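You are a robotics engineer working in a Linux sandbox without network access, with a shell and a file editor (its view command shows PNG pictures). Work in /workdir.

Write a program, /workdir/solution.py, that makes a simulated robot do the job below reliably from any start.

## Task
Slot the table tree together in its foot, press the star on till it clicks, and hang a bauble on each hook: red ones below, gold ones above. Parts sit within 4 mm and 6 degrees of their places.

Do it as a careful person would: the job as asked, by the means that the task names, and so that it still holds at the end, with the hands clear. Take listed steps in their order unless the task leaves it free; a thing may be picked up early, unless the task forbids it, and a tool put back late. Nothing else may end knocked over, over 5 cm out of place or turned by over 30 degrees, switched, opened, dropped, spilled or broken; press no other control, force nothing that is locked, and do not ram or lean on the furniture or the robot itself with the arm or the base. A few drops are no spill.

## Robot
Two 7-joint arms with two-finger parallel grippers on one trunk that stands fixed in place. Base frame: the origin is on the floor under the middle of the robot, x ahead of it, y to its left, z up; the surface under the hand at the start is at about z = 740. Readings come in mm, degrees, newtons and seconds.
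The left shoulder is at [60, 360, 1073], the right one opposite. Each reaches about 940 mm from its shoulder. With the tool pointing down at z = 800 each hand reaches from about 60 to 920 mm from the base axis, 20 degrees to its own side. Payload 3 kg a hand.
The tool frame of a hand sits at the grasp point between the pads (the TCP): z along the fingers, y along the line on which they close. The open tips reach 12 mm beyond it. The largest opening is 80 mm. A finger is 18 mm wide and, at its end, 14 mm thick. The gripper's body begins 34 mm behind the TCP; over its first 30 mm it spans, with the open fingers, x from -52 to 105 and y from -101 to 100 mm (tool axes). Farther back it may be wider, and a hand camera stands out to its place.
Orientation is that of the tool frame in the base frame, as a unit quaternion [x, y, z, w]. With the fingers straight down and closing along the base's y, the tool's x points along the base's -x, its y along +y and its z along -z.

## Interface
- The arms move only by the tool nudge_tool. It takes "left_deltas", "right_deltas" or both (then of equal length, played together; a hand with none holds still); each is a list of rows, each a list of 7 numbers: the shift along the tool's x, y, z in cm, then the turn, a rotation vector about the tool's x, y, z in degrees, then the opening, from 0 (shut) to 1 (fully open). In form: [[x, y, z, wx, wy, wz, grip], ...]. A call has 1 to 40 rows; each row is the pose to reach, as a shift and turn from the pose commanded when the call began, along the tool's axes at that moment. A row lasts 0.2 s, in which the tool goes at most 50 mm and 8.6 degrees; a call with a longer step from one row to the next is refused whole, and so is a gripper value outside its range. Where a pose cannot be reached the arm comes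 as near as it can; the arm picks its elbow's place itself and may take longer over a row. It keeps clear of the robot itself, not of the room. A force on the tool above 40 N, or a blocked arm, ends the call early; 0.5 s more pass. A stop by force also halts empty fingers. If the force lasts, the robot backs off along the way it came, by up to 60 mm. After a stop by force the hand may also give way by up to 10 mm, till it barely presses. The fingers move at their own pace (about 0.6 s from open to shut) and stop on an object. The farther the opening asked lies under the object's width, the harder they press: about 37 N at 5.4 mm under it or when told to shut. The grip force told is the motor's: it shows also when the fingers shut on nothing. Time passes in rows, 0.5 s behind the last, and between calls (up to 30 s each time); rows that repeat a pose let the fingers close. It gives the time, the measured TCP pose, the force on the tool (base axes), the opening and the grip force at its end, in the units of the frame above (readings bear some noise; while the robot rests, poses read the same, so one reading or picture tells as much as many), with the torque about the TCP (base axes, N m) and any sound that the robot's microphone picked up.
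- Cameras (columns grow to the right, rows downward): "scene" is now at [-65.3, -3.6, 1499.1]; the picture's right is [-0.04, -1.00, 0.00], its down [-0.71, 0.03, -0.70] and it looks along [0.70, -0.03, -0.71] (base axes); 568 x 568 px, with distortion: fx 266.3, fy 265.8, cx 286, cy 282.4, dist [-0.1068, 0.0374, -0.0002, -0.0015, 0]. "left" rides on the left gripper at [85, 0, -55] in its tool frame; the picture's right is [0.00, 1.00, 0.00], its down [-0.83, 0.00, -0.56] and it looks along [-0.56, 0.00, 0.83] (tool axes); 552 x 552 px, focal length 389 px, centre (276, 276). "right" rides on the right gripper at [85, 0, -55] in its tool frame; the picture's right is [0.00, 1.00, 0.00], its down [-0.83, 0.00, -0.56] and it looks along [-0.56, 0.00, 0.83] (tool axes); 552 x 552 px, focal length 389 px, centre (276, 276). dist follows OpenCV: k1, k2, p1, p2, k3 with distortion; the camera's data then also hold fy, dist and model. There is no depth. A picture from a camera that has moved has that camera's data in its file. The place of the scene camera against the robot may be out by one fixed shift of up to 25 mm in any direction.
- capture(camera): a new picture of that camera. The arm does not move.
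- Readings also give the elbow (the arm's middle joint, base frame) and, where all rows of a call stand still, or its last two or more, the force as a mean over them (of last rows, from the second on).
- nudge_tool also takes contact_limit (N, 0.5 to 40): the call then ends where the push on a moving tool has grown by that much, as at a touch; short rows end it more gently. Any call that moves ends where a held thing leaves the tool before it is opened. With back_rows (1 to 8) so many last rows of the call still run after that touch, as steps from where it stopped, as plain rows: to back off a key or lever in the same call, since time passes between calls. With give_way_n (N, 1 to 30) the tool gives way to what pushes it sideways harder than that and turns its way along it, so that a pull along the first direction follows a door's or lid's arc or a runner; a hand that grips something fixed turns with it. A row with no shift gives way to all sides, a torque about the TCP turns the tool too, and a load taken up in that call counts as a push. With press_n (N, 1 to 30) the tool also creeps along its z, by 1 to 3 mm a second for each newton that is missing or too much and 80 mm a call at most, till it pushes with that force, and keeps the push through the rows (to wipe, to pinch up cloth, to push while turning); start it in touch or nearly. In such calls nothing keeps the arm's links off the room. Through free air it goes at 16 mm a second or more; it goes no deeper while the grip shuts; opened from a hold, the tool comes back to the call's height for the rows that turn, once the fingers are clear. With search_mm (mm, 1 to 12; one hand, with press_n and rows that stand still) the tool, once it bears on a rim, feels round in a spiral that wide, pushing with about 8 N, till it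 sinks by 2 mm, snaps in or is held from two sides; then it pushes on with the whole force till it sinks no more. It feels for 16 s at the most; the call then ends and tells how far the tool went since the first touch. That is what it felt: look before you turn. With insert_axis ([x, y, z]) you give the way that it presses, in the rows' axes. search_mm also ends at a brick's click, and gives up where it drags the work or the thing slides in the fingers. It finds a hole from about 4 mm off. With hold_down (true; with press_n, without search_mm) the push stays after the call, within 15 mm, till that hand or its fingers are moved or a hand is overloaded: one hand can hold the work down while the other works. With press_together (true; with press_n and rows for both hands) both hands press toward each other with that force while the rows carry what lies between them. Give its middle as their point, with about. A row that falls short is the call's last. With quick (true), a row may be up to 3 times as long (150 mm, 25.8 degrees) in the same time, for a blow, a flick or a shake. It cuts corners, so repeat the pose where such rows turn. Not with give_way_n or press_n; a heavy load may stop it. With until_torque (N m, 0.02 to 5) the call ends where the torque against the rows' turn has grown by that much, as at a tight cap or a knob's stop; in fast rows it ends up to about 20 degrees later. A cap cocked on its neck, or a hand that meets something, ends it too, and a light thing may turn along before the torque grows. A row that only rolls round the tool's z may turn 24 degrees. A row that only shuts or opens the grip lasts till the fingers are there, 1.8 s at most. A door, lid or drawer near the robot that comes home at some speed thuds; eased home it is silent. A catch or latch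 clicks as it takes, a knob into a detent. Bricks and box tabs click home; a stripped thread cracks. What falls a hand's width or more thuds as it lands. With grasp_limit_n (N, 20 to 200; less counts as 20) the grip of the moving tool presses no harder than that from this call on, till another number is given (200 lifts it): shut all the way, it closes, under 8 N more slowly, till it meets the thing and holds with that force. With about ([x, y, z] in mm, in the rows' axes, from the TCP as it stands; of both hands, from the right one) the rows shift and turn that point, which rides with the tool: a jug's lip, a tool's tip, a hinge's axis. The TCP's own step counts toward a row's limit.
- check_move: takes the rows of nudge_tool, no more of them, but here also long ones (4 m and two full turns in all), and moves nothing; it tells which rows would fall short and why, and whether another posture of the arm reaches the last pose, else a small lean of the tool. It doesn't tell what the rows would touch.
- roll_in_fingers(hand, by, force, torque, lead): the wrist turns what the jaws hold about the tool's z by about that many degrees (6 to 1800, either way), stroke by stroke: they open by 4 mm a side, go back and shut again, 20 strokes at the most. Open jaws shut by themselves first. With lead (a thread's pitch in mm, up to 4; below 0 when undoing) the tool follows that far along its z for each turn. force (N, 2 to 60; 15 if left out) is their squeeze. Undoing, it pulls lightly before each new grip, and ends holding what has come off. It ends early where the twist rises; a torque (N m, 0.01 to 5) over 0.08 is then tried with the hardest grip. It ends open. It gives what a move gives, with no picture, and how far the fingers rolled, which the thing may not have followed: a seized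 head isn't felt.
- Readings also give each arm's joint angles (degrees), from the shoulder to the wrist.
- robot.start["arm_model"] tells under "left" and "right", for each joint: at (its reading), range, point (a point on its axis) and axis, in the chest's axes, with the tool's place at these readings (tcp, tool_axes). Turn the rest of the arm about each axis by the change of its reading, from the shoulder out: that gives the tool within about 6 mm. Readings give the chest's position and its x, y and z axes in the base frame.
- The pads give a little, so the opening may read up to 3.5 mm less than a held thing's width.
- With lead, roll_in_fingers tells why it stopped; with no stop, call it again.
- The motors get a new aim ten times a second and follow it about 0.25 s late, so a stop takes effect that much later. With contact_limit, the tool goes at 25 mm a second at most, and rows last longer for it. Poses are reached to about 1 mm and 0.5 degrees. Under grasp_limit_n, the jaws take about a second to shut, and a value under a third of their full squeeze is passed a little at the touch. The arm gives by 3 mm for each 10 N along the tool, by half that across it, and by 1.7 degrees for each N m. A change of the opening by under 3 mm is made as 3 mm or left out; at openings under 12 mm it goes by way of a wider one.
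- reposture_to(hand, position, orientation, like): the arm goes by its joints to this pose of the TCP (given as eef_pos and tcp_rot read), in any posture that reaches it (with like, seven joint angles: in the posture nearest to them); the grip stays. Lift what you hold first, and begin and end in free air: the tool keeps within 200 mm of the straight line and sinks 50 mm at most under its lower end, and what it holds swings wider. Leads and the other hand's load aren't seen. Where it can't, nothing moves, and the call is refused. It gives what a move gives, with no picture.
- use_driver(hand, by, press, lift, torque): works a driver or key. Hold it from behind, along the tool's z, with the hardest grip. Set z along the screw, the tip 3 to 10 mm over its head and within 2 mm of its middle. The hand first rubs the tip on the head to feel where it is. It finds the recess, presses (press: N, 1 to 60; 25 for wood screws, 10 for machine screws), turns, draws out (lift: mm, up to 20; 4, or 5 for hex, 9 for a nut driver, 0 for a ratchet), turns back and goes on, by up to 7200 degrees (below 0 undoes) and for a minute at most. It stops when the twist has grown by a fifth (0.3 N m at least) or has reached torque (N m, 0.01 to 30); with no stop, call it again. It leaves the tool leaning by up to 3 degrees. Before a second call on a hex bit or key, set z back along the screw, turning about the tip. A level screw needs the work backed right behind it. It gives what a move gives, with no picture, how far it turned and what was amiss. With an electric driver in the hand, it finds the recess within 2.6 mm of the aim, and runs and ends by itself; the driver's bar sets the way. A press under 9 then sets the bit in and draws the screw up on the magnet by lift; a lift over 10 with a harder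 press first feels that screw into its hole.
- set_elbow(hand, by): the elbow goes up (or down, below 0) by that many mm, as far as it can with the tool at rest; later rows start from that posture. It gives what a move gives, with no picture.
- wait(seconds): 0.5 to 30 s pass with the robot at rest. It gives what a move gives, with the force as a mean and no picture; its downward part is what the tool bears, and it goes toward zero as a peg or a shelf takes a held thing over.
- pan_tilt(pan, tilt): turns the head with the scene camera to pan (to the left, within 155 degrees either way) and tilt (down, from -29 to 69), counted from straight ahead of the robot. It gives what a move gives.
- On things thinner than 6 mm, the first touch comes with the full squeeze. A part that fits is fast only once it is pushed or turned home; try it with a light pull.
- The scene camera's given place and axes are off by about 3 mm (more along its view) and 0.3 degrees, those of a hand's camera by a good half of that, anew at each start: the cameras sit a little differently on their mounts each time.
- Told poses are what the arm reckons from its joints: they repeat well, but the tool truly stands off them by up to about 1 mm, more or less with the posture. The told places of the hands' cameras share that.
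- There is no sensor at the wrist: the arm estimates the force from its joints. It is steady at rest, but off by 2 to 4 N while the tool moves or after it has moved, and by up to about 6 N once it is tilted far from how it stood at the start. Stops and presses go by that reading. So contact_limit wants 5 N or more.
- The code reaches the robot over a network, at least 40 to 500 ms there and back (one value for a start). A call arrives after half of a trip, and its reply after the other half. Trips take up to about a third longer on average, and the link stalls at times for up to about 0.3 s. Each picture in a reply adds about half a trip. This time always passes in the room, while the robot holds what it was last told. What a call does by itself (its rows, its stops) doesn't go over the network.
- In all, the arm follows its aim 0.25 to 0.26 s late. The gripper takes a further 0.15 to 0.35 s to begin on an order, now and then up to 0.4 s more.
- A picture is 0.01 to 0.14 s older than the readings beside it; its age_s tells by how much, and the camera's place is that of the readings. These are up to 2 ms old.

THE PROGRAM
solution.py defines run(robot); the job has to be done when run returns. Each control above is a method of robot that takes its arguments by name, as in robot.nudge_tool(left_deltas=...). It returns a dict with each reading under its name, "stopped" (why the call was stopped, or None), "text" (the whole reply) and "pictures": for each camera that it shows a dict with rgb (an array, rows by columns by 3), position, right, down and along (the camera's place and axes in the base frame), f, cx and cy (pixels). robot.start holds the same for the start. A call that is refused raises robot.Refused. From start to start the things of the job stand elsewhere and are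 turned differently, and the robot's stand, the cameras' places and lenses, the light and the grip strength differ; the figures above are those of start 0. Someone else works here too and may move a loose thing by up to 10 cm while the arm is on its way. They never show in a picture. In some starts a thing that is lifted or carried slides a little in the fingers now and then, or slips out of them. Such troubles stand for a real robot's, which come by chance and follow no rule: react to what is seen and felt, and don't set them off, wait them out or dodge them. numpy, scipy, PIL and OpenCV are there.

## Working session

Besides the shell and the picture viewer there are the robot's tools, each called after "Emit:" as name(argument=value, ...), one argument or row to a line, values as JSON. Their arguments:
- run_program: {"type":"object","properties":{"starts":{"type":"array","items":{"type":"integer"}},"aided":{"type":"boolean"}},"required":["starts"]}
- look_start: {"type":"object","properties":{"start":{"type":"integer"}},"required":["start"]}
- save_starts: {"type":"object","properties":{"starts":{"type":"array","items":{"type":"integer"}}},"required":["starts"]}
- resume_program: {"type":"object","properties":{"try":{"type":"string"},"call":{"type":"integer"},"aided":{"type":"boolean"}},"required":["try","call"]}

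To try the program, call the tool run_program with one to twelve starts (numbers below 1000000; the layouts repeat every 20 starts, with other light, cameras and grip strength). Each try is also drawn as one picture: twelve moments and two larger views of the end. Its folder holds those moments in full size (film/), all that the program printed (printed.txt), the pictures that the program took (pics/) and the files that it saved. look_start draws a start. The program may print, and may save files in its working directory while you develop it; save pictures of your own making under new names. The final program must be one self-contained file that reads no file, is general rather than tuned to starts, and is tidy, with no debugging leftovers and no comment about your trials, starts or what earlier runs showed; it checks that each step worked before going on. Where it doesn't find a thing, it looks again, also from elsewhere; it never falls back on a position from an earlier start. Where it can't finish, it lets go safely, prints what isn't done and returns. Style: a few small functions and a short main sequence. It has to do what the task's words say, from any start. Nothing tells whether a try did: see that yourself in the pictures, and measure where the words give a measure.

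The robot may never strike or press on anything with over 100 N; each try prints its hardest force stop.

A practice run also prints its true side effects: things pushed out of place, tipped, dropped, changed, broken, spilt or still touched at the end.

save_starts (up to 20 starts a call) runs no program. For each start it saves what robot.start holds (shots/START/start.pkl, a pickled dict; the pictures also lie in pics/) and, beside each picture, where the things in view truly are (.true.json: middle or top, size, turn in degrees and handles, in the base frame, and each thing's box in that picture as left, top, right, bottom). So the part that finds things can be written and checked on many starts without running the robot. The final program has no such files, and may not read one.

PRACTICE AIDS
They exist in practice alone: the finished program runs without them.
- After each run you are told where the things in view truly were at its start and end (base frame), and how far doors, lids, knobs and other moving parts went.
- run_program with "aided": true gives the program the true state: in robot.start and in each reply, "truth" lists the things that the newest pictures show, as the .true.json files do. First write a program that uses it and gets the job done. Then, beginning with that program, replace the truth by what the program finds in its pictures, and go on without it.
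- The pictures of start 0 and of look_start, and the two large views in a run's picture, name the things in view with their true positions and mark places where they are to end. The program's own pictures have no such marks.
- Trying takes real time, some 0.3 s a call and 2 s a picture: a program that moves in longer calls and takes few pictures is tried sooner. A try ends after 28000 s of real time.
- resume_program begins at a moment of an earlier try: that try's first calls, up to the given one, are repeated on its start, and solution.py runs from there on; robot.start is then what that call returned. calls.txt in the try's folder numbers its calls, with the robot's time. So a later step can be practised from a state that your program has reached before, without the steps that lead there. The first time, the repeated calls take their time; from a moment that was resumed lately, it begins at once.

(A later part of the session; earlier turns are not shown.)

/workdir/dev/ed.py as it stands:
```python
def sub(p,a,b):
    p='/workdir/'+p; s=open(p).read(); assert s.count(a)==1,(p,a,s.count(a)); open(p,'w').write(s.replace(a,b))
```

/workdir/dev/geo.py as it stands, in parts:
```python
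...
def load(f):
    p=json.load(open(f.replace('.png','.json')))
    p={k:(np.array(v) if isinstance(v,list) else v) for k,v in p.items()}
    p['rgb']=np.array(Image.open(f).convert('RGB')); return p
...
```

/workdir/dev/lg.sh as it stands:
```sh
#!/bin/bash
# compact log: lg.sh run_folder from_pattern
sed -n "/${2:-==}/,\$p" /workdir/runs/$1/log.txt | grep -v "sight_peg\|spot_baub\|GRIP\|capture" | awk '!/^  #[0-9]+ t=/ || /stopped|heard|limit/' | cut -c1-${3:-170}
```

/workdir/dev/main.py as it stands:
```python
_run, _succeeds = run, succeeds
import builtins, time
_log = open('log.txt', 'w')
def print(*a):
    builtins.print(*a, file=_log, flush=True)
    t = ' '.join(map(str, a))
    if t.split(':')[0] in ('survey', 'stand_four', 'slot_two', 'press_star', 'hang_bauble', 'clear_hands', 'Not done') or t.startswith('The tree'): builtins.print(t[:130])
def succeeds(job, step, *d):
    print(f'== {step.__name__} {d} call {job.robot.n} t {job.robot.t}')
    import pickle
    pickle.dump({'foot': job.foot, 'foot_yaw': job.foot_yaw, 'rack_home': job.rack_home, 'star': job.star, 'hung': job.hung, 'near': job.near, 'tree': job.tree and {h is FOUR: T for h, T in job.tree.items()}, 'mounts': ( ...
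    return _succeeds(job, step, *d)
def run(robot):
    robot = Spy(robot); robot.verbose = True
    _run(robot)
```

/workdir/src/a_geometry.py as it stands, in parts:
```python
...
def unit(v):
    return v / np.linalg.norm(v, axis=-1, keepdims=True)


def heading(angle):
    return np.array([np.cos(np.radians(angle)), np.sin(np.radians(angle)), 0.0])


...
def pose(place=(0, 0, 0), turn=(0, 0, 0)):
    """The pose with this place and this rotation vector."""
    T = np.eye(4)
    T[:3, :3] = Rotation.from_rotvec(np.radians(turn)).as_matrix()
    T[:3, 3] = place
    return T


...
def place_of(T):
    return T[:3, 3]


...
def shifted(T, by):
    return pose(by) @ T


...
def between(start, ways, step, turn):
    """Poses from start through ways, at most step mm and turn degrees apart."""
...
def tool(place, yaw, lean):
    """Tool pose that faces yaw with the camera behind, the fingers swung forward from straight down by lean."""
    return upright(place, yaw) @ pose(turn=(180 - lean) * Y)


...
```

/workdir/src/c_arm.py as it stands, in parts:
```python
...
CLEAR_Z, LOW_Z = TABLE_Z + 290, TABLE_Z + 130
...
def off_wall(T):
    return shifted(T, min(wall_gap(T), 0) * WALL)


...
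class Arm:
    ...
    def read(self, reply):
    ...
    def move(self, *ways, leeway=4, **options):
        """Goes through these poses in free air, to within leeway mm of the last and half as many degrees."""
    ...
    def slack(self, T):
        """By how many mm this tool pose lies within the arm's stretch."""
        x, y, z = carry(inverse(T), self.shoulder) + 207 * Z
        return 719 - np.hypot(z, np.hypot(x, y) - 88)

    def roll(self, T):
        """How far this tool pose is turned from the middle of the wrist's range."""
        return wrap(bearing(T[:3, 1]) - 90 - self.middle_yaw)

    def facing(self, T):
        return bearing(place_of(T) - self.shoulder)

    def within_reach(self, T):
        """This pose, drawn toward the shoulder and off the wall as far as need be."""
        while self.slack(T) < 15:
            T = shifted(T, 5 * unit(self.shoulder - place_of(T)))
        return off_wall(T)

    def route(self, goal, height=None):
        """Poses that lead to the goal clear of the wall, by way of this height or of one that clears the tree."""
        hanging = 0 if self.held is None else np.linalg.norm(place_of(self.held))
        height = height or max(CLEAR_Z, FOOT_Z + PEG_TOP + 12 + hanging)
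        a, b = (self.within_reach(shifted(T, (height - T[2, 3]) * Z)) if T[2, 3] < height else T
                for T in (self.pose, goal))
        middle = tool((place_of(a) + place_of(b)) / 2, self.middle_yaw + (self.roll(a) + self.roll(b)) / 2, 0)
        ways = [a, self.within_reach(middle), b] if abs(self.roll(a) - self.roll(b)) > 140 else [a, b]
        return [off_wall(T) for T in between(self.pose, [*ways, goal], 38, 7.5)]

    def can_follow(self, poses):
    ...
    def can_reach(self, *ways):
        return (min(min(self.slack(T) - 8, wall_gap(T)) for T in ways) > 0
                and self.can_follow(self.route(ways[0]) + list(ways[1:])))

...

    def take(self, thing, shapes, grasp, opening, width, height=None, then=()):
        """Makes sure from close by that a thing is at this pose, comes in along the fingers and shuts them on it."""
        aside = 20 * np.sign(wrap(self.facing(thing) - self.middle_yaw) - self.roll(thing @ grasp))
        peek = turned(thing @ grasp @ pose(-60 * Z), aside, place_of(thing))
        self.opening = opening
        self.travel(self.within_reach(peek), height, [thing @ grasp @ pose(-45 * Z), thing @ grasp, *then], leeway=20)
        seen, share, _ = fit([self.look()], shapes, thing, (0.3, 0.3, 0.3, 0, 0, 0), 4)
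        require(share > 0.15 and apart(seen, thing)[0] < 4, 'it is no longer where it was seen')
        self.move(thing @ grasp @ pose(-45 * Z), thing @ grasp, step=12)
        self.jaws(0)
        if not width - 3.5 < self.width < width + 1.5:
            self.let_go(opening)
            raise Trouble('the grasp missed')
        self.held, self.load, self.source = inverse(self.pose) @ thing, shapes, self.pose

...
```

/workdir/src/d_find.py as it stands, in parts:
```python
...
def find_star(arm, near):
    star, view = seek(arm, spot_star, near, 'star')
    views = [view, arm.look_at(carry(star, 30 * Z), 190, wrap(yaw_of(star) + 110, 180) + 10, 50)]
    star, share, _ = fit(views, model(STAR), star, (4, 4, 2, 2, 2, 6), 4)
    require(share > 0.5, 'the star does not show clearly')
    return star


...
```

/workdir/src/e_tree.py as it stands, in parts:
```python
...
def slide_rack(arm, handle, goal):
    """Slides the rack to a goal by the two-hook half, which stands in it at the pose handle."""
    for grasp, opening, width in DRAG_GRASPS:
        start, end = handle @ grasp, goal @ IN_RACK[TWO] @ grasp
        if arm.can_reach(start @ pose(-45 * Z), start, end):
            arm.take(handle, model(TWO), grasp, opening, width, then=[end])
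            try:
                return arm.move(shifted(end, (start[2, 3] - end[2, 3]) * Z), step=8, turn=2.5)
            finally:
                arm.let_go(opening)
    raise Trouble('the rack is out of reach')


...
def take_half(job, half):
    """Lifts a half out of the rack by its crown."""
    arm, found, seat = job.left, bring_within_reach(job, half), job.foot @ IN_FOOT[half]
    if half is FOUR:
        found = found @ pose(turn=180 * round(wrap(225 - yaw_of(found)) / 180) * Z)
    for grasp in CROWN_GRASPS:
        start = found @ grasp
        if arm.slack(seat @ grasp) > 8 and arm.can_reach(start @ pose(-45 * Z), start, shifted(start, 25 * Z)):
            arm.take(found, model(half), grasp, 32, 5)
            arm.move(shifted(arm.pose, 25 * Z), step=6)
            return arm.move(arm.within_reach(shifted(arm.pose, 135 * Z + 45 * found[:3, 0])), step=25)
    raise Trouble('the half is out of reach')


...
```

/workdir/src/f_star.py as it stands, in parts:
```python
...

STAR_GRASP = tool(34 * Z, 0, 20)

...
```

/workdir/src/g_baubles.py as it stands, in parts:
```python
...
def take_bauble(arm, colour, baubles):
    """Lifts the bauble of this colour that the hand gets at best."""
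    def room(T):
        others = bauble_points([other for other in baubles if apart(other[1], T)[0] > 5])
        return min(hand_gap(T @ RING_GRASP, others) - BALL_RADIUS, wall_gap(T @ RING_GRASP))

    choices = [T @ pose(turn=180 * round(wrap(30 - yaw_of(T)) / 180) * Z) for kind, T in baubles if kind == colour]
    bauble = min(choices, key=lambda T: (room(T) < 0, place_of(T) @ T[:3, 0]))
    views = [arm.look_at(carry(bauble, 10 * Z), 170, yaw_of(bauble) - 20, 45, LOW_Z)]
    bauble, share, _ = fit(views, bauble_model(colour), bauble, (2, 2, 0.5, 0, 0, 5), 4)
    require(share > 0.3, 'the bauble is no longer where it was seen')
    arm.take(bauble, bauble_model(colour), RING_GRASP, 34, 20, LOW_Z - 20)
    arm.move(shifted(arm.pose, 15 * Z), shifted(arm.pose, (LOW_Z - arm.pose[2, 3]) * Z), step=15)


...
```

View /workdir/pics/a.png

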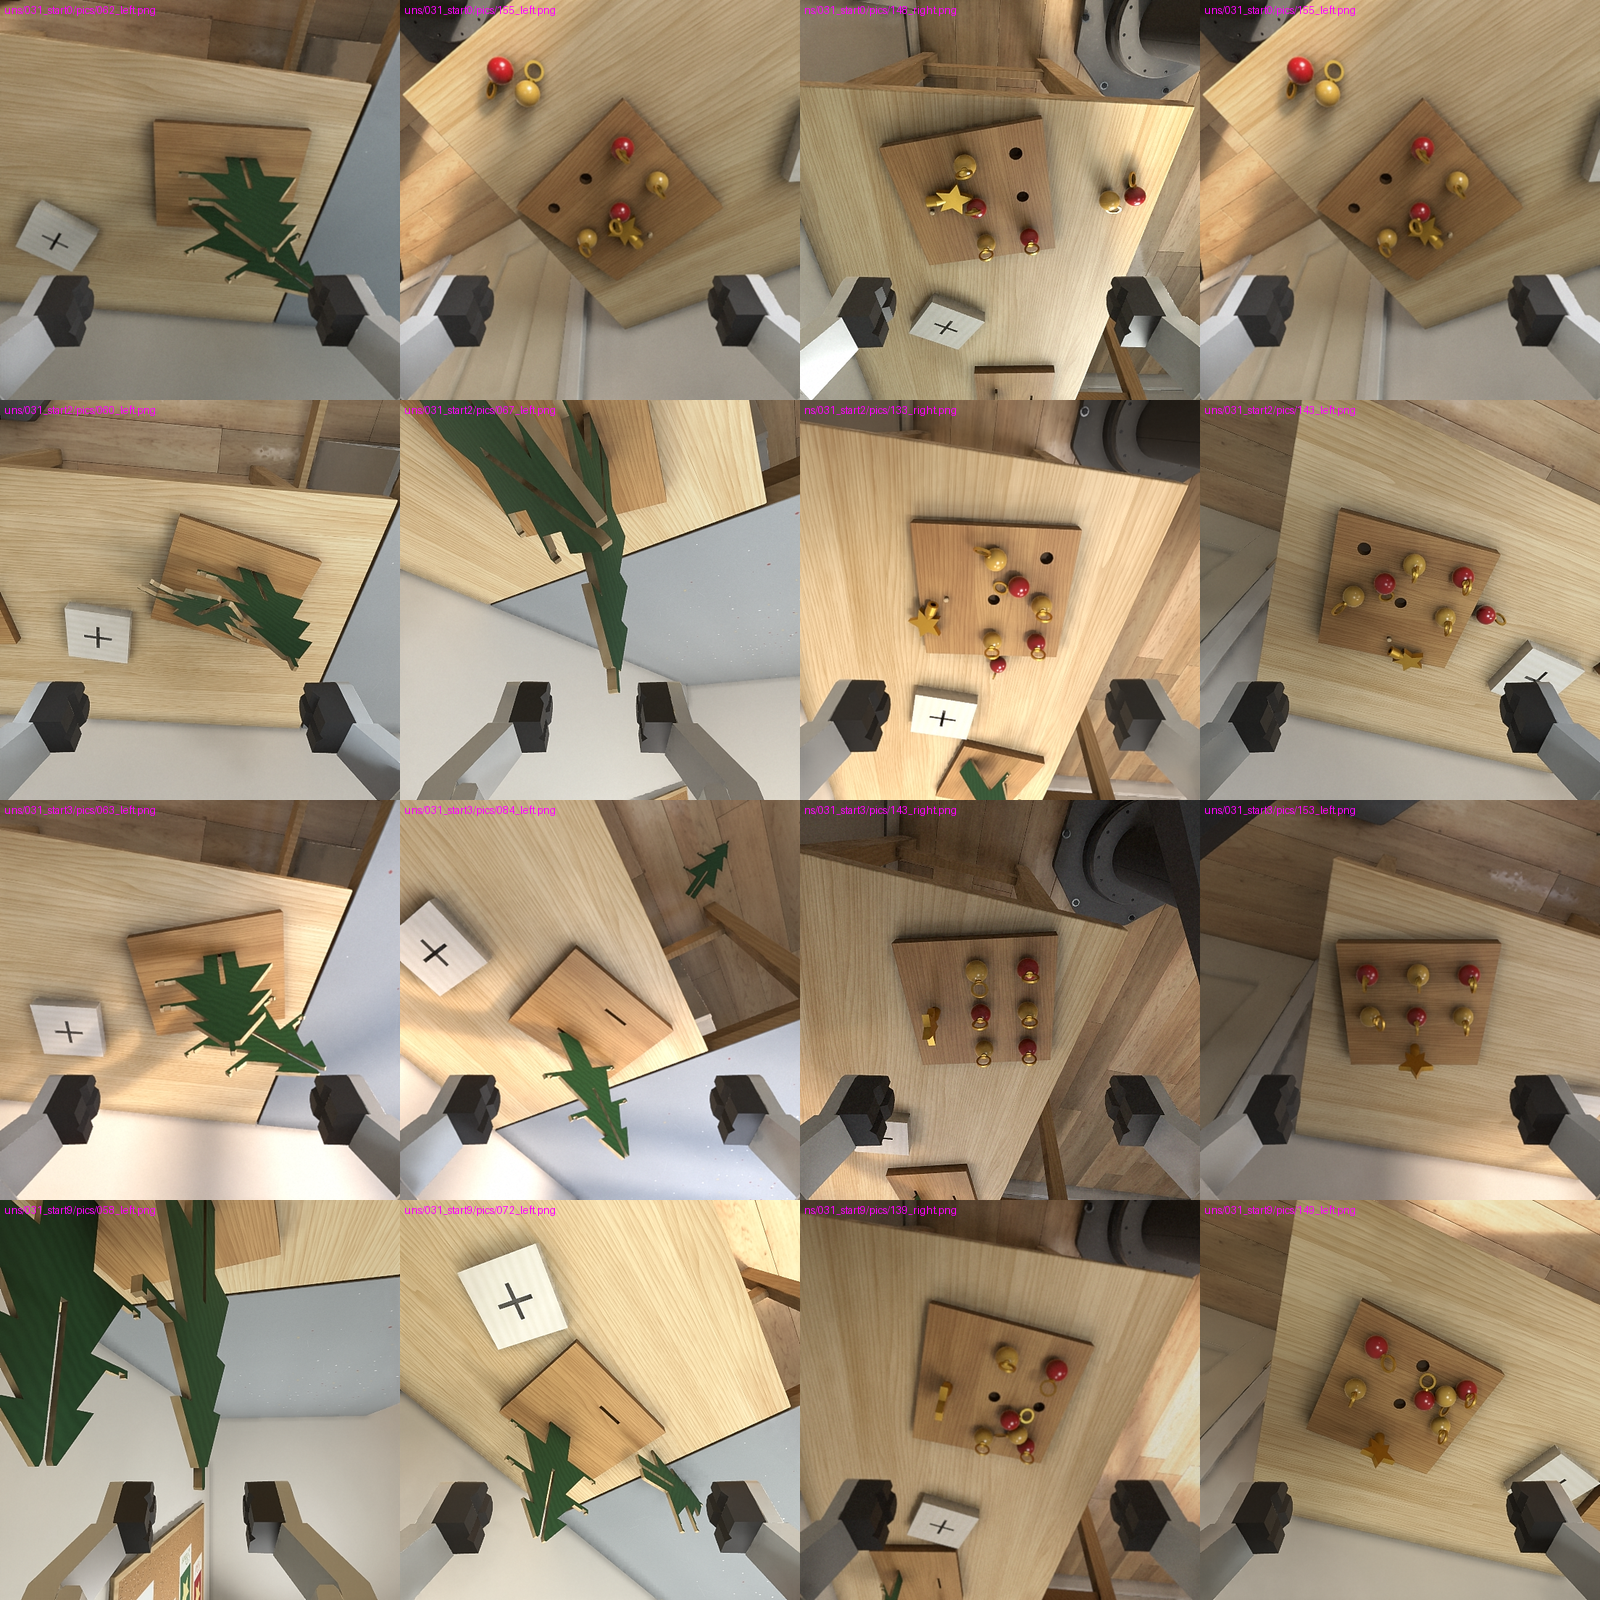

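```bash
cd /workdir && grep -A32 "VIEW 68" runs/031_start3/log.txt | grep -v capture | cut -c1-330 | sed 's/F=[^]]*]//; s/stops so far: 1, the hardest[^|]*//' | tail -26; grep -B12 "trouble" runs/031_start9/log.txt | grep -v "capture\|fit_halves" | cut -c1-250 | head -12
```

```text
  #70 t=110.4 l 10  p=[371.0, 311.1, 1050.4]  w=80.0 q=[15, -50, -5, 167, -8, 53, 15] 
  #72 t=113.2 r 8  p=[318.2, -192.1, 999.7]  w=80.0 q=[23, -41, 11, 166, 9, 53, -7] 
  fit7 spot_star gold n=1 share=0.85 [ 497.7 -155.6  756. ] yaw -120.6 tilt [0. 0.]
  #75 t=117.2 r 11  p=[464.6, -154.3, 885.6]  w=80.0 q=[6, 3, 20, 150, -8, 23, 35] 
  fit8 find_star gold n=2 share=0.84 [ 498.8 -154.7  754. ] yaw -119.3 tilt [0.  0.2]
  #78 t=122.1 r 16  p=[483.8, -168.7, 844.1]  w=31.8 q=[20, 13, 14, 148, 66, 0, -74] 
  fit9 take gold n=1 share=0.81 [ 498.3 -154.1  754.1] yaw 60.7 tilt [-0.  -0.2]
  #80 t=125.0 r 7  p=[497.9, -154.4, 788.0]  w=31.8 q=[11, 25, 20, 138, 76, 3, -108] 
  #81 GRIP right w=8.0 t=126.5 p=[498.1, -155.9, 791.8]
  #81 t=126.5 r 4  p=[498.1, -155.9, 791.8]  w=8.0 q=[12, 24, 19, 139, 75, 4, -107] | stopped in row 2 (right hand): the force on the tool passed its limit at 40 N (the readings are from after the stop); the commanded pose is now the measured one
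  #82 t=128.2 r 4  p=[496.7, -155.6, 870.4]  w=8.0 q=[19, 8, 10, 147, 52, 12, -82] 
DROP [ 497.4 -154.4  832.6] yaw 60.7 tilt [-0.  -0.2]
  #83 t=130.2 r 4  p=[496.9, -155.3, 870.3]  w=14.0 q=[19, 9, 10, 147, 52, 12, -82] 
  #86 t=136.8 r 9  p=[319.2, -192.4, 999.4]  w=80.0 q=[17, -41, 17, 166, 14, 54, -11] 
  spot_baubles r[ 364. -147.]59 r[ 446. -125.]60 r[423. -43.]66 g[ 416. -177.]63 g[ 514. -151.]-84 g[394. -95.]58 g[476. -73.]64
  #88 check right hand would fall short: row 4, 5, 6, 7, 8, 9 (row 4: joint 4 at its end (1 is at the shoulder); short by 5.0 mm and 2.0 degrees; another posture of the arm reaches the last pose)
  #90 t=140.8 r 7  p=[370.2, -309.9, 1049.7]  w=33.5 q=[0, -50, 11, 167, 9, 54, 2] 
  #91 t=143.1 r 10  p=[356.8, -256.8, 981.4]  w=33.5 q=[-38, -98, 69, 174, 87, 88, -46] 
  #92 t=144.2 r 6  p=[357.5, -254.6, 979.2]  w=33.5 q=[-38, -98, 70, 174, 88, 87, -46] 
trouble the right hand fell short by 163 mm, 30 degrees
  #94 t=147.6 r 7  p=[318.7, -192.8, 999.8]  w=79.8 q=[-34, -82, 62, 160, 61, 91, -50] 
  spot_baubles r[ 365. -147.]59 r[ 447. -125.]65 r[424. -43.]57 g[ 417. -177.]62 g[395. -95.]59 g[477. -73.]59
  #97 t=152.3 r 9  p=[385.2, -204.0, 839.1]  w=34.2 q=[-44, -72, 106, 171, 146, 66, -93] 
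  fit10 take gold n=1 share=0.69 [ 417.4 -176.7  765.9] yaw 61.6 tilt [0. 0.]
  #99 t=155.0 r 7  p=[415.5, -180.2, 794.1]  w=34.2 q=[-62, -76, 109, 161, 142, 84, -114] 
  #100 GRIP right w=18.4 t=157.0 p=[415.5, -180.2, 794.0]
  #41 check left hand would fall short: row 16, 17 (row 16: the arm is stretched; short by 18.0 mm and 15.0 degrees; no clear posture reaches the last pose from here)
  #43 t=48.8 l 13  p=[370.9, 310.3, 1049.1] F=[-1.5, -1.2, -0.8] w=32.3 q=[-11, -52, 22, 166, 20, 55, -6] 
  #44 t=53.5 l 20  p=[873.6, 70.0, 955.7] F=[1.0, -1.0, -1.4] w=32.3 q=[-131, -71, 129, 52, 8, 46, 64] 
  fit5 take green n=1 share=0.77 [926.2 101.4 743.5] yaw -126.9 tilt [0.2 0. ]
  #46 t=54.7 l 7  p=[878.6, 67.3, 952.2] F=[-0.7, -1.0, -1.6] w=32.3 q=[-141, -80, 130, 28, 7, 62, 71] 
  #47 t=55.5 l 3  p=[878.8, 68.1, 952.3] F=[-0.7, -1.6, -1.2] w=32.3 q=[-141, -80, 130, 28, 7, 62, 71] 
trouble the left hand fell short by 53 mm, 14 degrees
```

```bash
cd /workdir && python - <<'E'
import pickle
s=pickle.load(open('shots/0/start.pkl','rb'))
print(s['arm_model']['right']); print(s['arm_model']['left']['joints'][:2] if 'joints' in s['arm_model']['left'] else '')
print([k for k in s])
E
grep -h " r [0-9]* " runs/030_start25/log.txt | sed 's/.*p=//; s/F=[^]]*]//; s/w=[^ ]*//' | awk 'NR>12 && NR<62' | cut -c1-70 | paste - -
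```

```text
{'at': [5.11, -32.5, 5.45, 146.58, 3.2, 65.86, 8.43], 'range': [[-164.0, 164.0], [-99.0, 99.0], [-164.0, 164.0], [6.0, 174.0], [-164.0, 164.0], [-33.0, 179.0], [-209.0, 119.0]], 'point': [[60.0, -360.0, 0.0], [60.0, -360.0, 0.0], [-109.1, -375.1, 266.5], [-40.8, -361.2, 310.6], [338.5, -300.5, 228.6], [338.5, -300.5, 228.6], [425.5, -287.6, 121.6]], 'axis': [[0.0, 0.0, 1.0], [-0.0891, 0.996, 0.0], [-0.5352, -0.0479, 0.8434], [-0.1686, 0.9844, -0.051], [0.9026, 0.1333, -0.4093], [-0.1462, 0.9893, -0.0001], [-0.0003, -0.0001, -1.0]], 'slides': [False, False, False, False, False, False, False], 'tcp': [425.5, -287.6, 21.6], 'tool_axes': [[-1.0, 0.0005, 0.0003], [0.0005, 1.0, -0.0001], [-0.0003, -0.0001, -1.0]]}

['stopped', 'text', 'time_s', 'left_eef_pos', 'left_tcp_rot', 'left_force', 'left_torque', 'left_gripper_width', 'left_finger_force', 'left_joint angles', 'left_elbow', 'right_eef_pos', 'right_tcp_rot', 'right_force', 'right_torque', 'right_gripper_width', 'right_finger_force', 'right_joint angles', 'right_elbow', 'chest position', 'chest axes', 'head pan, tilt', 'pictures', 'arm_model']
[377.8, -152.0, 999.3]   q=[43, -25, -10, 155, -6, 48, 5] 	[480.8, -144.2, 884.6]   q=[29, 6, -1, 144, -10, 28, 67] 
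[487.6, -163.8, 844.8]   q=[34, 13, -17, 148, -62, -1, 70] 	[508.9, -160.6, 789.8]   q=[32, 28, -19, 141, -60, -14, 48] 
[508.4, -160.6, 791.1]   q=[31, 27, -18, 141, -60, -14, 48] 	[509.1, -160.6, 849.4]   q=[-2, 16, 16, 146, -52, -1, 35] 
[698.6, 18.5, 1016.7]   q=[0, 38, 44, 87, -48, 57, 68] 	[698.1, 18.4, 1012.2]   q=[0, 38, 44, 87, -48, 57, 68] 
[698.9, 18.5, 1000.0]   q=[0, 39, 43, 87, -48, 56, 68] 	[699.5, 18.2, 982.3]   q=[1, 40, 42, 87, -49, 55, 69] stopped in row 1
[699.7, 19.2, 981.1]   q=[1, 40, 41, 87, -50, 54, 69] heard: snap	[699.3, 18.8, 981.1]   q=[1, 40, 41, 88, -49, 54, 69] 
[699.2, 18.5, 980.6]   q=[1, 40, 41, 88, -49, 54, 69] 	[683.9, 20.7, 1022.6]   q=[0, 35, 43, 89, -46, 57, 67] 
[609.2, -136.0, 1020.5]   q=[-60, 34, 84, 124, -32, 39, -20] 	[519.8, 17.6, 1019.5]   q=[-20, 12, 63, 124, -38, 41, 68] 
[377.4, -151.8, 998.8]   q=[-3, -30, 37, 154, 23, 52, -18] 	[698.7, 18.1, 1043.2]   q=[9, 44, 36, 65, -24, 79, 30] 
[698.7, 19.1, 983.1]   q=[9, 45, 33, 71, -25, 71, 51] 	[698.6, 19.0, 984.3]   q=[8, 45, 33, 71, -24, 70, 51] 
[698.4, 18.2, 984.3]   q=[-5, 57, 60, 69, -47, 79, -134] 	[698.4, 19.1, 983.7]   q=[-4, 57, 60, 69, -47, 79, -134] 
[698.5, 18.6, 1028.8]   q=[-3, 54, 60, 65, -45, 83, -135] 	[608.9, -136.8, 1019.6]   q=[-54, 18, 76, 126, -6, 34, -37] 
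[518.2, 16.6, 1019.5]   q=[-18, 10, 60, 124, -36, 40, 66] 	[370.4, -89.3, 859.0]   q=[-28, 5, 64, 157, -40, 15, 66] 
[370.1, -119.3, 838.6]   q=[-58, 41, 72, 154, -158, 20, 106] 	[393.9, -87.1, 794.0]   q=[-52, 64, 67, 154, -150, 52, 100] 
[394.0, -87.5, 794.0]   q=[-52, 64, 67, 154, -150, 52, 100] 	[394.7, -88.2, 869.5]   q=[-62, 59, 82, 159, -135, 49, 94] 
[608.5, -69.4, 827.7]   q=[-42, 68, 62, 118, -120, 23, 55] 	[630.3, -50.8, 819.8]   q=[-37, 69, 61, 112, -115, 24, 51] 
[641.9, -37.2, 819.5]   q=[-34, 70, 61, 109, -113, 24, 49] 	[643.0, -37.5, 814.0]   q=[-34, 71, 60, 109, -114, 24, 50] 
[643.0, -37.5, 814.0]   q=[-34, 71, 60, 109, -114, 24, 50] 	[593.1, -86.4, 843.9]   q=[-46, 64, 64, 123, -118, 23, 54] 
[607.5, -136.1, 1019.5]   q=[-61, 56, 91, 122, -58, 53, -4] 	[518.5, 16.6, 1018.9]   q=[-34, 27, 82, 122, -56, 51, 78] 
[369.9, -146.3, 999.5]   q=[-80, 54, 117, 152, -51, 69, 40] 	[400.4, -142.9, 857.1]   q=[-62, 34, 83, 154, -78, 36, 78] 
[383.2, -146.4, 838.5]   q=[-62, 46, 81, 164, -137, 55, 119] 	[423.0, -139.8, 793.7]   q=[-61, 61, 65, 153, -154, 42, 95] 
[422.9, -140.1, 793.6]   q=[-61, 61, 64, 153, -154, 42, 95] 	[423.0, -140.2, 870.3]   q=[-71, 52, 80, 157, -140, 36, 91] 
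[619.2, -59.4, 887.5]   q=[-40, 56, 63, 118, -107, 19, 52] 	[637.4, -41.2, 879.9]   q=[-36, 59, 61, 114, -106, 20, 50] 
[651.6, -28.6, 879.6]   q=[-33, 60, 61, 110, -102, 20, 46] 	[650.8, -28.5, 873.3]   q=[-32, 61, 60, 110, -103, 21, 47] 
[650.9, -28.5, 873.3]   q=[-32, 61, 60, 110, -103, 21, 47] 	
```

```bash
cd /workdir && python - <<'E'
exec(open('/workdir/dev/ed.py').read())
sub('src/c_arm.py',"""    def within_reach(self, T):
        \"\"\"This pose, drawn toward the shoulder and off the wall as far as need be.\"\"\"
        while self.slack(T) < 15:
            T = shifted(T, 5 * unit(self.shoulder - place_of(T)))
        return off_wall(T)
""","""    def within_reach(self, T):
        \"\"\"This pose, shifted till the arm is neither stretched nor folded right up, and off the wall.\"\"\"
        while self.slack(T) < 15:
            T = shifted(T, 5 * unit(self.shoulder - place_of(T)))
        while self.slack(T) > 485:
            T = shifted(T, 5 * heading(self.facing(T)))
        return off_wall(T)
""")
sub('src/c_arm.py',"""        ways = [a, self.within_reach(middle), b] if abs(self.roll(a) - self.roll(b)) > 140 else [a, b]
        return [off_wall(T) for T in between(self.pose, [*ways, goal], 38, 7.5)]
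""","""        level = between(a, [middle, b] if abs(self.roll(a) - self.roll(b)) > 140 else [b], 38, 7.5)
        return [off_wall(T) for T in between(self.pose, [a, *map(self.within_reach, level[:-1]), b, goal], 44, 8)]
""")
sub('src/c_arm.py',"""    def take(self, thing, shapes, grasp, opening, width, height=None, then=()):
        \"\"\"Makes sure from close by that a thing is at this pose, comes in along the fingers and shuts them on it.\"\"\"
""","""    def take(self, thing, shapes, grasp, opening, width, height=None, then=(), entry=35 * Z):
        \"\"\"Makes sure from close by that a thing is at this pose, comes in from the entry and shuts the fingers on it.\"\"\"
""")
sub('src/c_arm.py',"[thing @ grasp @ pose(-45 * Z), thing @ grasp, *then], leeway=20)","[shifted(thing @ grasp, entry), thing @ grasp, *then], leeway=20)")
sub('src/c_arm.py',"self.move(thing @ grasp @ pose(-45 * Z), thing @ grasp, step=12)","self.move(shifted(thing @ grasp, entry), thing @ grasp, step=12)")
sub('src/e_tree.py',"opening, width, then=[end])","opening, width, then=[end], entry=-45 * start[:3, 2])")
sub('src/e_tree.py',"arm.can_reach(start @ pose(-45 * Z), start, shifted(start, 25 * Z))","arm.can_reach(start, shifted(start, 25 * Z))")
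sub('src/f_star.py',"STAR_GRASP = tool(34 * Z, 0, 20)","STAR_GRASP = tool(36 * Z, 0, 20)")
sub('src/d_find.py',"star, (4, 4, 2, 2, 2, 6), 4)","star, (4, 4, 0, 2, 2, 6), 4)")
sub('src/g_baubles.py',"arm.move(shifted(arm.pose, 15 * Z), shifted(arm.pose, (LOW_Z - arm.pose[2, 3]) * Z), step=15)","arm.move(shifted(arm.pose, 20 * Z), arm.within_reach(shifted(arm.pose, 60 * Z)), step=15, leeway=20)")
E
python build.py dev/log.py dev/main.py
```

```text
(no output)
```

Emit:
run_program(
  starts=[43,26,27,28,29,30],
)

```text
start 43: the program ran to its end; ended at 506 s after 353 calls; force stops 0; side effects: none; picture: runs/032_start43/film.png
truly, at the start (base frame, mm): tree foot middle [754.0, 6.0, 750.0], turned -130.0 degrees; four-hook tree half middle [846.0, 214.0, 844.0], turned -116.0 degrees; two-hook tree half middle [784.0, 268.0, 850.0], turned -116.0 degrees; hanging bauble middle [422.0, -43.0, 776.0], turned -119.0 degrees; hanging bauble middle [445.0, -125.0, 776.0], turned -119.0 degrees; hanging bauble middle [393.0, -95.0, 776.0], turned -119.0 degrees; hanging bauble middle [474.0, -73.0, 776.0], turned -119.0 degrees; hanging bauble middle [363.0, -148.0, 776.0], turned -119.0 degrees; hanging bauble middle [415.0, -177.0, 776.0], turned -119.0 degrees; tree star middle [497.0, -155.0, 785.0], turned 151.0 degrees; tree board middle [818.0, 246.0, 748.0], turned -116.0 degrees; bauble board middle [445.0, -125.0, 751.0], turned -119.0 degrees
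truly, at the end (base frame, mm): tree foot middle [753.0, 3.0, 750.0], turned -132.0 degrees; four-hook tree half middle [753.0, 3.0, 846.0], turned -132.0 degrees; two-hook tree half middle [745.0, 10.0, 852.0], turned 137.0 degrees; hanging bauble middle [702.0, -54.0, 795.0], turned -134.0 degrees; hanging bauble middle [698.0, 54.0, 795.0], turned 136.0 degrees; hanging bauble middle [708.0, 44.0, 855.0], turned 137.0 degrees; hanging bauble middle [711.0, -44.0, 856.0], turned -135.0 degrees; hanging bauble middle [795.0, 50.0, 855.0], turned 48.0 degrees; tree star middle [753.0, 3.0, 975.0], turned 75.0 degrees; bauble board middle [445.0, -125.0, 751.0], turned -119.0 degrees
The tree is done.

start 26: the program ran to its end; ended at 616 s after 474 calls; force stops 0; side effects: none; picture: runs/032_start26/film.png
truly, at the start (base frame, mm): tree foot middle [709.0, -24.0, 750.0], turned -155.0 degrees; four-hook tree half middle [835.0, 122.0, 844.0], turned -165.0 degrees; two-hook tree half middle [835.0, 205.0, 850.0], turned -165.0 degrees; hanging bauble middle [515.0, -54.0, 776.0], turned -120.0 degrees; hanging bauble middle [538.0, -136.0, 776.0], turned -120.0 degrees; hanging bauble middle [486.0, -107.0, 776.0], turned -120.0 degrees; hanging bauble middle [567.0, -84.0, 776.0], turned -120.0 degrees; hanging bauble middle [456.0, -159.0, 776.0], turned -120.0 degrees; hanging bauble middle [508.0, -188.0, 776.0], turned -120.0 degrees; tree star middle [590.0, -166.0, 785.0], turned 150.0 degrees; bauble board middle [538.0, -136.0, 751.0], turned -120.0 degrees; tree board middle [840.0, 165.0, 748.0], turned -165.0 degrees
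truly, at the end (base frame, mm): tree foot middle [710.0, -21.0, 750.0], turned -56.0 degrees; four-hook tree half middle [710.0, -21.0, 846.0], turned -56.0 degrees; two-hook tree half middle [701.0, -27.0, 852.0], turned -146.0 degrees; hanging bauble middle [646.0, -64.0, 795.0], turned -146.0 degrees; hanging bauble middle [666.0, 42.0, 795.0], turned 124.0 degrees; hanging bauble middle [673.0, 32.0, 855.0], turned 128.0 degrees; hanging bauble middle [658.0, -57.0, 855.0], turned -149.0 degrees; hanging bauble middle [455.0, -167.0, 773.0], turned -163.0 degrees; hanging bauble middle [611.0, -394.0, 750.0], turned 23.0 degrees; tree star middle [710.0, -21.0, 975.0], turned 176.0 degrees; bauble board middle [539.0, -137.0, 751.0], turned -120.0 degrees
hang_bauble: stopped in row 5 (right hand): the held thing left the tool; the commanded pose is now the measured one
hang_bauble: stopped in row 5 (right hand): the held thing left the tool; the commanded pose is now the measured one
hang_bauble: the red bauble is nowhere to be seen
hang_bauble: the red bauble is nowhere to be seen
hang_bauble: the red bauble is nowhere to be seen
hang_bauble: the red bauble is nowhere to be seen
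Not done: hang a red bauble on the near side, hang a gold bauble on the near side.

start 27: the program ran to its end; ended at 634 s after 377 calls; force stops 0; side effects: none; picture: runs/032_start27/film.png
truly, at the start (base frame, mm): tree foot middle [677.0, 4.0, 750.0], turned -114.0 degrees; four-hook tree half middle [930.0, 73.0, 844.0], turned -146.0 degrees; two-hook tree half middle [904.0, 152.0, 850.0], turned -146.0 degrees; hanging bauble middle [525.0, -77.0, 776.0], turned -118.0 degrees; hanging bauble middle [549.0, -158.0, 776.0], turned -118.0 degrees; hanging bauble middle [496.0, -130.0, 776.0], turned -118.0 degrees; hanging bauble middle [577.0, -105.0, 776.0], turned -118.0 degrees; hanging bauble middle [468.0, -182.0, 776.0], turned -118.0 degrees; hanging bauble middle [521.0, -211.0, 776.0], turned -118.0 degrees; tree star middle [602.0, -187.0, 785.0], turned 152.0 degrees; bauble board middle [549.0, -158.0, 751.0], turned -118.0 degrees
truly, at the end (base frame, mm): tree foot middle [679.0, 6.0, 750.0], turned -113.0 degrees; four-hook tree half middle [679.0, 5.0, 846.0], turned -113.0 degrees; two-hook tree half middle [669.0, 10.0, 852.0], turned 156.0 degrees; hanging bauble middle [649.0, -67.0, 795.0], turned -113.0 degrees; hanging bauble middle [608.0, 37.0, 795.0], turned 153.0 degrees; hanging bauble middle [619.0, 32.0, 855.0], turned 156.0 degrees; hanging bauble middle [654.0, -53.0, 855.0], turned -113.0 degrees; hanging bauble middle [709.0, 78.0, 795.0], turned 68.0 degrees; hanging bauble middle [703.0, 65.0, 855.0], turned 67.0 degrees; tree star middle [678.0, 6.0, 975.0], turned 81.0 degrees; bauble board middle [550.0, -158.0, 751.0], turned -118.0 degrees
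The tree is done.

start 28: the program ran to its end; ended at 501 s after 356 calls; force stops 0; side effects: none; picture: runs/032_start28/film.png
truly, at the start (base frame, mm): tree foot middle [713.0, -28.0, 750.0], turned -129.0 degrees; four-hook tree half middle [886.0, 95.0, 844.0], turned -146.0 degrees; two-hook tree half middle [859.0, 173.0, 850.0], turned -146.0 degrees; hanging bauble middle [422.0, -13.0, 776.0], turned -133.0 degrees; hanging bauble middle [426.0, -98.0, 776.0], turned -133.0 degrees; hanging bauble middle [382.0, -57.0, 776.0], turned -133.0 degrees; hanging bauble middle [466.0, -54.0, 776.0], turned -133.0 degrees; hanging bauble middle [341.0, -101.0, 776.0], turned -133.0 degrees; hanging bauble middle [385.0, -142.0, 776.0], turned -133.0 degrees; tree star middle [470.0, -138.0, 785.0], turned 137.0 degrees; bauble board middle [426.0, -98.0, 751.0], turned -133.0 degrees
truly, at the end (base frame, mm): tree foot middle [713.0, -30.0, 750.0], turned -129.0 degrees; four-hook tree half middle [713.0, -30.0, 846.0], turned -129.0 degrees; two-hook tree half middle [705.0, -23.0, 852.0], turned 140.0 degrees; hanging bauble middle [666.0, -90.0, 795.0], turned -128.0 degrees; hanging bauble middle [654.0, 18.0, 795.0], turned 140.0 degrees; hanging bauble middle [664.0, 10.0, 855.0], turned 138.0 degrees; hanging bauble middle [675.0, -80.0, 856.0], turned -131.0 degrees; hanging bauble middle [761.0, 30.0, 795.0], turned 51.0 degrees; hanging bauble middle [752.0, 19.0, 855.0], turned 51.0 degrees; tree star middle [713.0, -30.0, 975.0], turned 76.0 degrees; bauble board middle [425.0, -98.0, 751.0], turned -133.0 degrees
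The tree is done.

start 29: the program ran to its end; ended at 561 s after 383 calls; force stops 0; side effects: none; picture: runs/032_start29/film.png
truly, at the start (base frame, mm): tree foot middle [733.0, 24.0, 750.0], turned -152.0 degrees; four-hook tree half middle [926.0, 101.0, 844.0], turned -127.0 degrees; two-hook tree half middle [875.0, 166.0, 850.0], turned -127.0 degrees; hanging bauble middle [506.0, -48.0, 776.0], turned -141.0 degrees; hanging bauble middle [497.0, -133.0, 776.0], turned -141.0 degrees; hanging bauble middle [459.0, -86.0, 776.0], turned -141.0 degrees; hanging bauble middle [544.0, -95.0, 776.0], turned -141.0 degrees; hanging bauble middle [412.0, -123.0, 776.0], turned -141.0 degrees; hanging bauble middle [450.0, -170.0, 776.0], turned -141.0 degrees; tree star middle [534.0, -180.0, 785.0], turned 129.0 degrees; bauble board middle [497.0, -133.0, 751.0], turned -141.0 degrees
truly, at the end (base frame, mm): tree foot middle [732.0, 23.0, 750.0], turned -159.0 degrees; four-hook tree half middle [732.0, 23.0, 846.0], turned -159.0 degrees; two-hook tree half middle [728.0, 33.0, 852.0], turned 110.0 degrees; hanging bauble middle [705.0, 95.0, 795.0], turned 110.0 degrees; hanging bauble middle [661.0, -5.0, 795.0], turned -156.0 degrees; hanging bauble middle [710.0, 81.0, 855.0], turned 110.0 degrees; hanging bauble middle [674.0, -1.0, 856.0], turned -160.0 degrees; tree star middle [732.0, 23.0, 975.0], turned 72.0 degrees; bauble board middle [497.0, -133.0, 751.0], turned -141.0 degrees
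clear_hands: stopped (right hand): the arm was blocked; the commanded pose is now the measured one
The tree is done.

start 30: the program ran to its end; ended at 274 s after 158 calls; force stops 0; side effects: none; picture: runs/032_start30/film.png
truly, at the start (base frame, mm): tree foot middle [728.0, -25.0, 750.0], turned -120.0 degrees; four-hook tree half middle [843.0, 180.0, 844.0], turned -138.0 degrees; two-hook tree half middle [806.0, 254.0, 850.0], turned -138.0 degrees; hanging bauble middle [451.0, -23.0, 776.0], turned -142.0 degrees; hanging bauble middle [440.0, -107.0, 776.0], turned -142.0 degrees; hanging bauble middle [403.0, -59.0, 776.0], turned -142.0 degrees; hanging bauble middle [488.0, -70.0, 776.0], turned -142.0 degrees; hanging bauble middle [356.0, -96.0, 776.0], turned -142.0 degrees; hanging bauble middle [392.0, -143.0, 776.0], turned -142.0 degrees; tree star middle [477.0, -154.0, 785.0], turned 128.0 degrees; bauble board middle [440.0, -107.0, 751.0], turned -142.0 degrees; tree board middle [829.0, 220.0, 748.0], turned -138.0 degrees
truly, at the end (base frame, mm): tree foot middle [728.0, -25.0, 750.0], turned -120.0 degrees; four-hook tree half middle [728.0, -25.0, 846.0], turned -121.0 degrees; two-hook tree half middle [831.0, 236.0, 857.0], turned -138.0 degrees; hanging bauble middle [451.0, -23.0, 776.0], turned -142.0 degrees; hanging bauble middle [440.0, -107.0, 776.0], turned -142.0 degrees; hanging bauble middle [403.0, -59.0, 776.0], turned -142.0 degrees; hanging bauble middle [488.0, -70.0, 776.0], turned -142.0 degrees; hanging bauble middle [356.0, -96.0, 776.0], turned -142.0 degrees; hanging bauble middle [392.0, -143.0, 776.0], turned -142.0 degrees; tree star middle [477.0, -154.0, 785.0],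 turned 128.0 degrees; bauble board middle [440.0, -107.0, 751.0], turned -142.0 degrees
slot_two: the halves do not slide together
slot_two: the halves do not slide together
slot_two: the halves do not slide together
slot_two: the halves do not slide together
Not done: slot the two-hook half in, press the star on, hang a red bauble on the far side, hang a gold bauble on the far side, han
```

```bash
cd /workdir; grep -B4 "held thing left" runs/032_start26/log.txt | grep "#" | cut -c1-170; echo; dev/lg.sh 032_start30 "== slot_two" 200 | head -22; echo; sed -n '/== clear_hands/,$p' runs/032_start29/log.txt | cut -c1-220; grep -h "check \|reposture" runs/032*/log.txt | cut -c1-140
```

```text
  #182 t=259.5 r 7  p=[456.8, -160.3, 793.3] F=[-0.4, -0.4, 0.6] w=33.9 q=[-11, 22, 33, 143, 112, 20, -162] 
  #183 GRIP right w=18.5 t=261.3 p=[456.8, -160.5, 793.2]
  #183 t=261.3 r 4  p=[456.8, -160.5, 793.2] F=[-0.2, -0.5, 0.4] w=18.5 q=[-11, 22, 33, 143, 112, 20, -162] 
  #184 t=263.0 r 5  p=[457.1, -160.8, 853.3] F=[-1.0, 0.0, -1.9] w=0.0 q=[-13, 9, 37, 149, 101, 24, -144] stopped in row 5 (right hand): the held thing left the tool; the
  #237 t=329.9 r 7  p=[509.2, -190.2, 794.5] F=[-1.2, 1.2, 0.1] w=34.3 q=[69, 31, -49, 142, 120, 47, -140] 
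  #238 GRIP right w=18.5 t=331.7 p=[509.1, -190.2, 794.5]
  #238 t=331.7 r 4  p=[509.1, -190.2, 794.5] F=[-1.4, 1.5, 0.2] w=18.5 q=[69, 31, -49, 142, 120, 46, -140] 
  #239 t=333.3 r 5  p=[508.8, -190.0, 854.4] F=[-0.5, -0.4, -1.5] w=0.0 q=[74, 18, -54, 145, 110, 37, -135] stopped in row 5 (right hand): the held thing left the tool; t

== slot_two () call 62 t 101.3
  fit_halves 0.87 four [727.4 -24.9 745.9] yaw -120.4 tilt [-0.1  0.1]
  fit_halves 0.71 two [813.2 259.8 744.3] yaw 41.3 tilt [-0.  -0.1]
  fit_halves 0.82 two [813.3 259.9 744.2] yaw -138.7 tilt [0.  0.1]
  fit_halves 0.14 two [836.  272.7 743.4] yaw 35.7 tilt [1.3 0.2]
  fit_halves 0.18 two [836.4 272.6 742.7] yaw -143.6 tilt [-1.2 -0.3]
  fit_halves 0.82 two [813.3 259.9 744.2] yaw -138.7 tilt [0.  0.1]
  fit_halves 0.71 two [813.3 259.8 744.3] yaw 41.2 tilt [-0.1 -0.1]
  fit8 take green n=1 share=0.67 [813.1 260.  744. ] yaw -138.7 tilt [0.  0.1]
  fit9 inspect_half green n=1 share=0.97 [592.7  52.8 970. ] yaw 150.4 tilt [ -0.  -14.9]
  fit_halves 0.76 four [727.5 -25.6 745.3] yaw -120.4 tilt [-0. -0.]
  #97 t=160.4 l 40 {'contact_limit': 8} p=[710.8, -15.1, 1021.7] F=[-0.4, -1.7, 0.7] w=5.0 q=[49, 28, -21, 100, 22, 23, -15] stopped in row 39 (left hand): the force on the tool changed by as much as 
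slot_two: the halves do not slide together
  fit10 inspect_half green n=1 share=0.97 [592.7  53.5 969.1] yaw 150.0 tilt [  0.1 -14.9]
  fit_halves 0.79 four [726.8 -25.5 745.7] yaw -120.5 tilt [-0.1 -0. ]
  #114 t=191.6 l 40 {'contact_limit': 8} p=[710.4, -14.1, 1021.7] F=[0.4, -1.5, 0.2] w=5.0 q=[48, 28, -20, 100, 20, 25, -14] stopped in row 39 (left hand): the force on the tool changed by as much as 
slot_two: the halves do not slide together
  fit11 inspect_half green n=1 share=0.97 [591.8  53.2 970.3] yaw 150.1 tilt [ -0.2 -15.4]
  fit_halves 0.79 four [727.1 -25.4 745.9] yaw -120.4 tilt [0.1 0. ]
  #131 t=222.8 l 40 {'contact_limit': 8} p=[710.6, -14.5, 1022.2] F=[-0.9, -2.2, 0.8] w=5.0 q=[47, 28, -19, 100, 19, 23, -13] stopped in row 39 (left hand): the force on the tool changed by as much as
slot_two: the halves do not slide together
  fit12 inspect_half green n=1 share=0.97 [594.3  52.6 967.8] yaw 149.8 tilt [  0.1 -14.4]

== clear_hands () call 364 t 530.4
  #366 t=532.1 l 3  p=[369.6, 310.1, 1050.4] F=[0.6, 1.5, -0.5] w=79.9 q=[0, -50, 10, 166, 8, 54, 3] 
  #368 t=536.5 r 17  p=[371.2, -310.7, 1050.4] F=[-0.1, 0.4, 1.3] w=31.6 q=[-117, 72, 133, 162, -52, 77, 51] 
  #369 reposture right 539.9 [-83.7, 42.6, 95.4, 134.1, -1.2, 87.8, 8.6] stopped (right hand): the arm was blocked; the commanded pose is now the measured one
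clear_hands: stopped (right hand): the arm was blocked; the commanded pose is now the measured one
  #371 t=543.1 l 4  p=[369.6, 310.2, 1049.7] F=[1.2, 0.9, 0.2] w=79.9 q=[0, -50, 10, 167, 8, 54, 3] stops so far: 1
  #372 t=544.3 l 3  p=[364.3, 310.0, 1079.3] F=[0.9, 1.1, -0.1] w=79.9 q=[0, -53, 10, 164, 8, 60, 3] stops so far: 1
  #374 t=545.8 l 3  p=[370.7, 310.2, 1049.8] F=[1.1, 1.9, 0.1] w=79.9 q=[0, -50, 10, 166, 8, 54, 3] stops so far: 1
  #375 t=547.3 r 4  p=[389.5, -231.4, 1014.5] F=[2.3, 0.8, -0.3] w=34.6 q=[-84, 43, 95, 134, -1, 88, 9] stops so far: 1
  #376 t=548.6 r 3  p=[399.9, -236.9, 1024.9] F=[1.0, 0.7, -1.3] w=34.6 q=[-83, 42, 95, 132, -1, 90, 9] the right wrist leant on something, up to 13 N | stops so far: 2 | stopped in row 3 (right hand): the arm was blocke
  #378 t=552.1 r 13  p=[369.9, -310.3, 1050.0] F=[-1.3, 0.3, 1.2] w=34.6 q=[-132, 60, 143, 164, -40, 66, 41] stops so far: 2
  #379 reposture right 557.5 [5.2, -49.8, 5.0, 166.7, 2.7, 53.2, 7.2] None
  #381 t=559.0 l 3  p=[369.6, 310.2, 1049.9] F=[-1.1, -0.1, 0.9] w=79.9 q=[0, -50, 10, 167, 8, 54, 3] stops so far: 2
  #383 t=560.4 r 3  p=[370.1, -310.4, 1049.1] F=[-0.6, 0.5, 0.8] w=34.6 q=[5, -50, 5, 167, 3, 53, 7] stops so far: 2
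The tree is done.
  #194 reposture right 277.7 [5.2, -49.8, 5.0, 166.8, 2.8, 52.9, 7.3] None
  #379 reposture right 511.4 [5.3, -50.0, 4.7, 166.9, 2.9, 53.0, 7.0] None
  #474 reposture right 616.1 [5.4, -49.9, 4.8, 166.9, 2.8, 52.9, 7.3] None
  #131 reposture left 236.8 [5.5, -49.6, 4.5, 166.7, 2.6, 53.2, 7.2] None
  #169 check right hand would fall short: row 4, 5, 6, 7, 8 (row 4: joint 7 at its end (1 is at the shoulder); short by 14.0 mm and 9.0 degr
  #172 reposture right 258.5 [5.4, -49.8, 4.8, 166.7, 2.6, 53.2, 7.4] None
  #356 reposture right 500.7 [5.3, -49.7, 4.9, 166.7, 2.8, 53.3, 7.5] None
  #369 reposture right 539.9 [-83.7, 42.6, 95.4, 134.1, -1.2, 87.8, 8.6] stopped (right hand): the arm was blocked; the commanded pose is no
  #379 reposture right 557.5 [5.2, -49.8, 5.0, 166.7, 2.7, 53.2, 7.2] None
  #156 reposture left 272.1 [5.4, -49.8, 4.7, 166.7, 2.8, 53.2, 7.2] None
  #167 check right hand would fall short: row 5, 6, 7, 8 (row 5: joint 6 at its end (1 is at the shoulder); short by 4.0 mm and 8.0 degrees;
  #353 reposture right 506.3 [5.4, -49.8, 5.0, 166.8, 2.8, 52.9, 7.5] None
```

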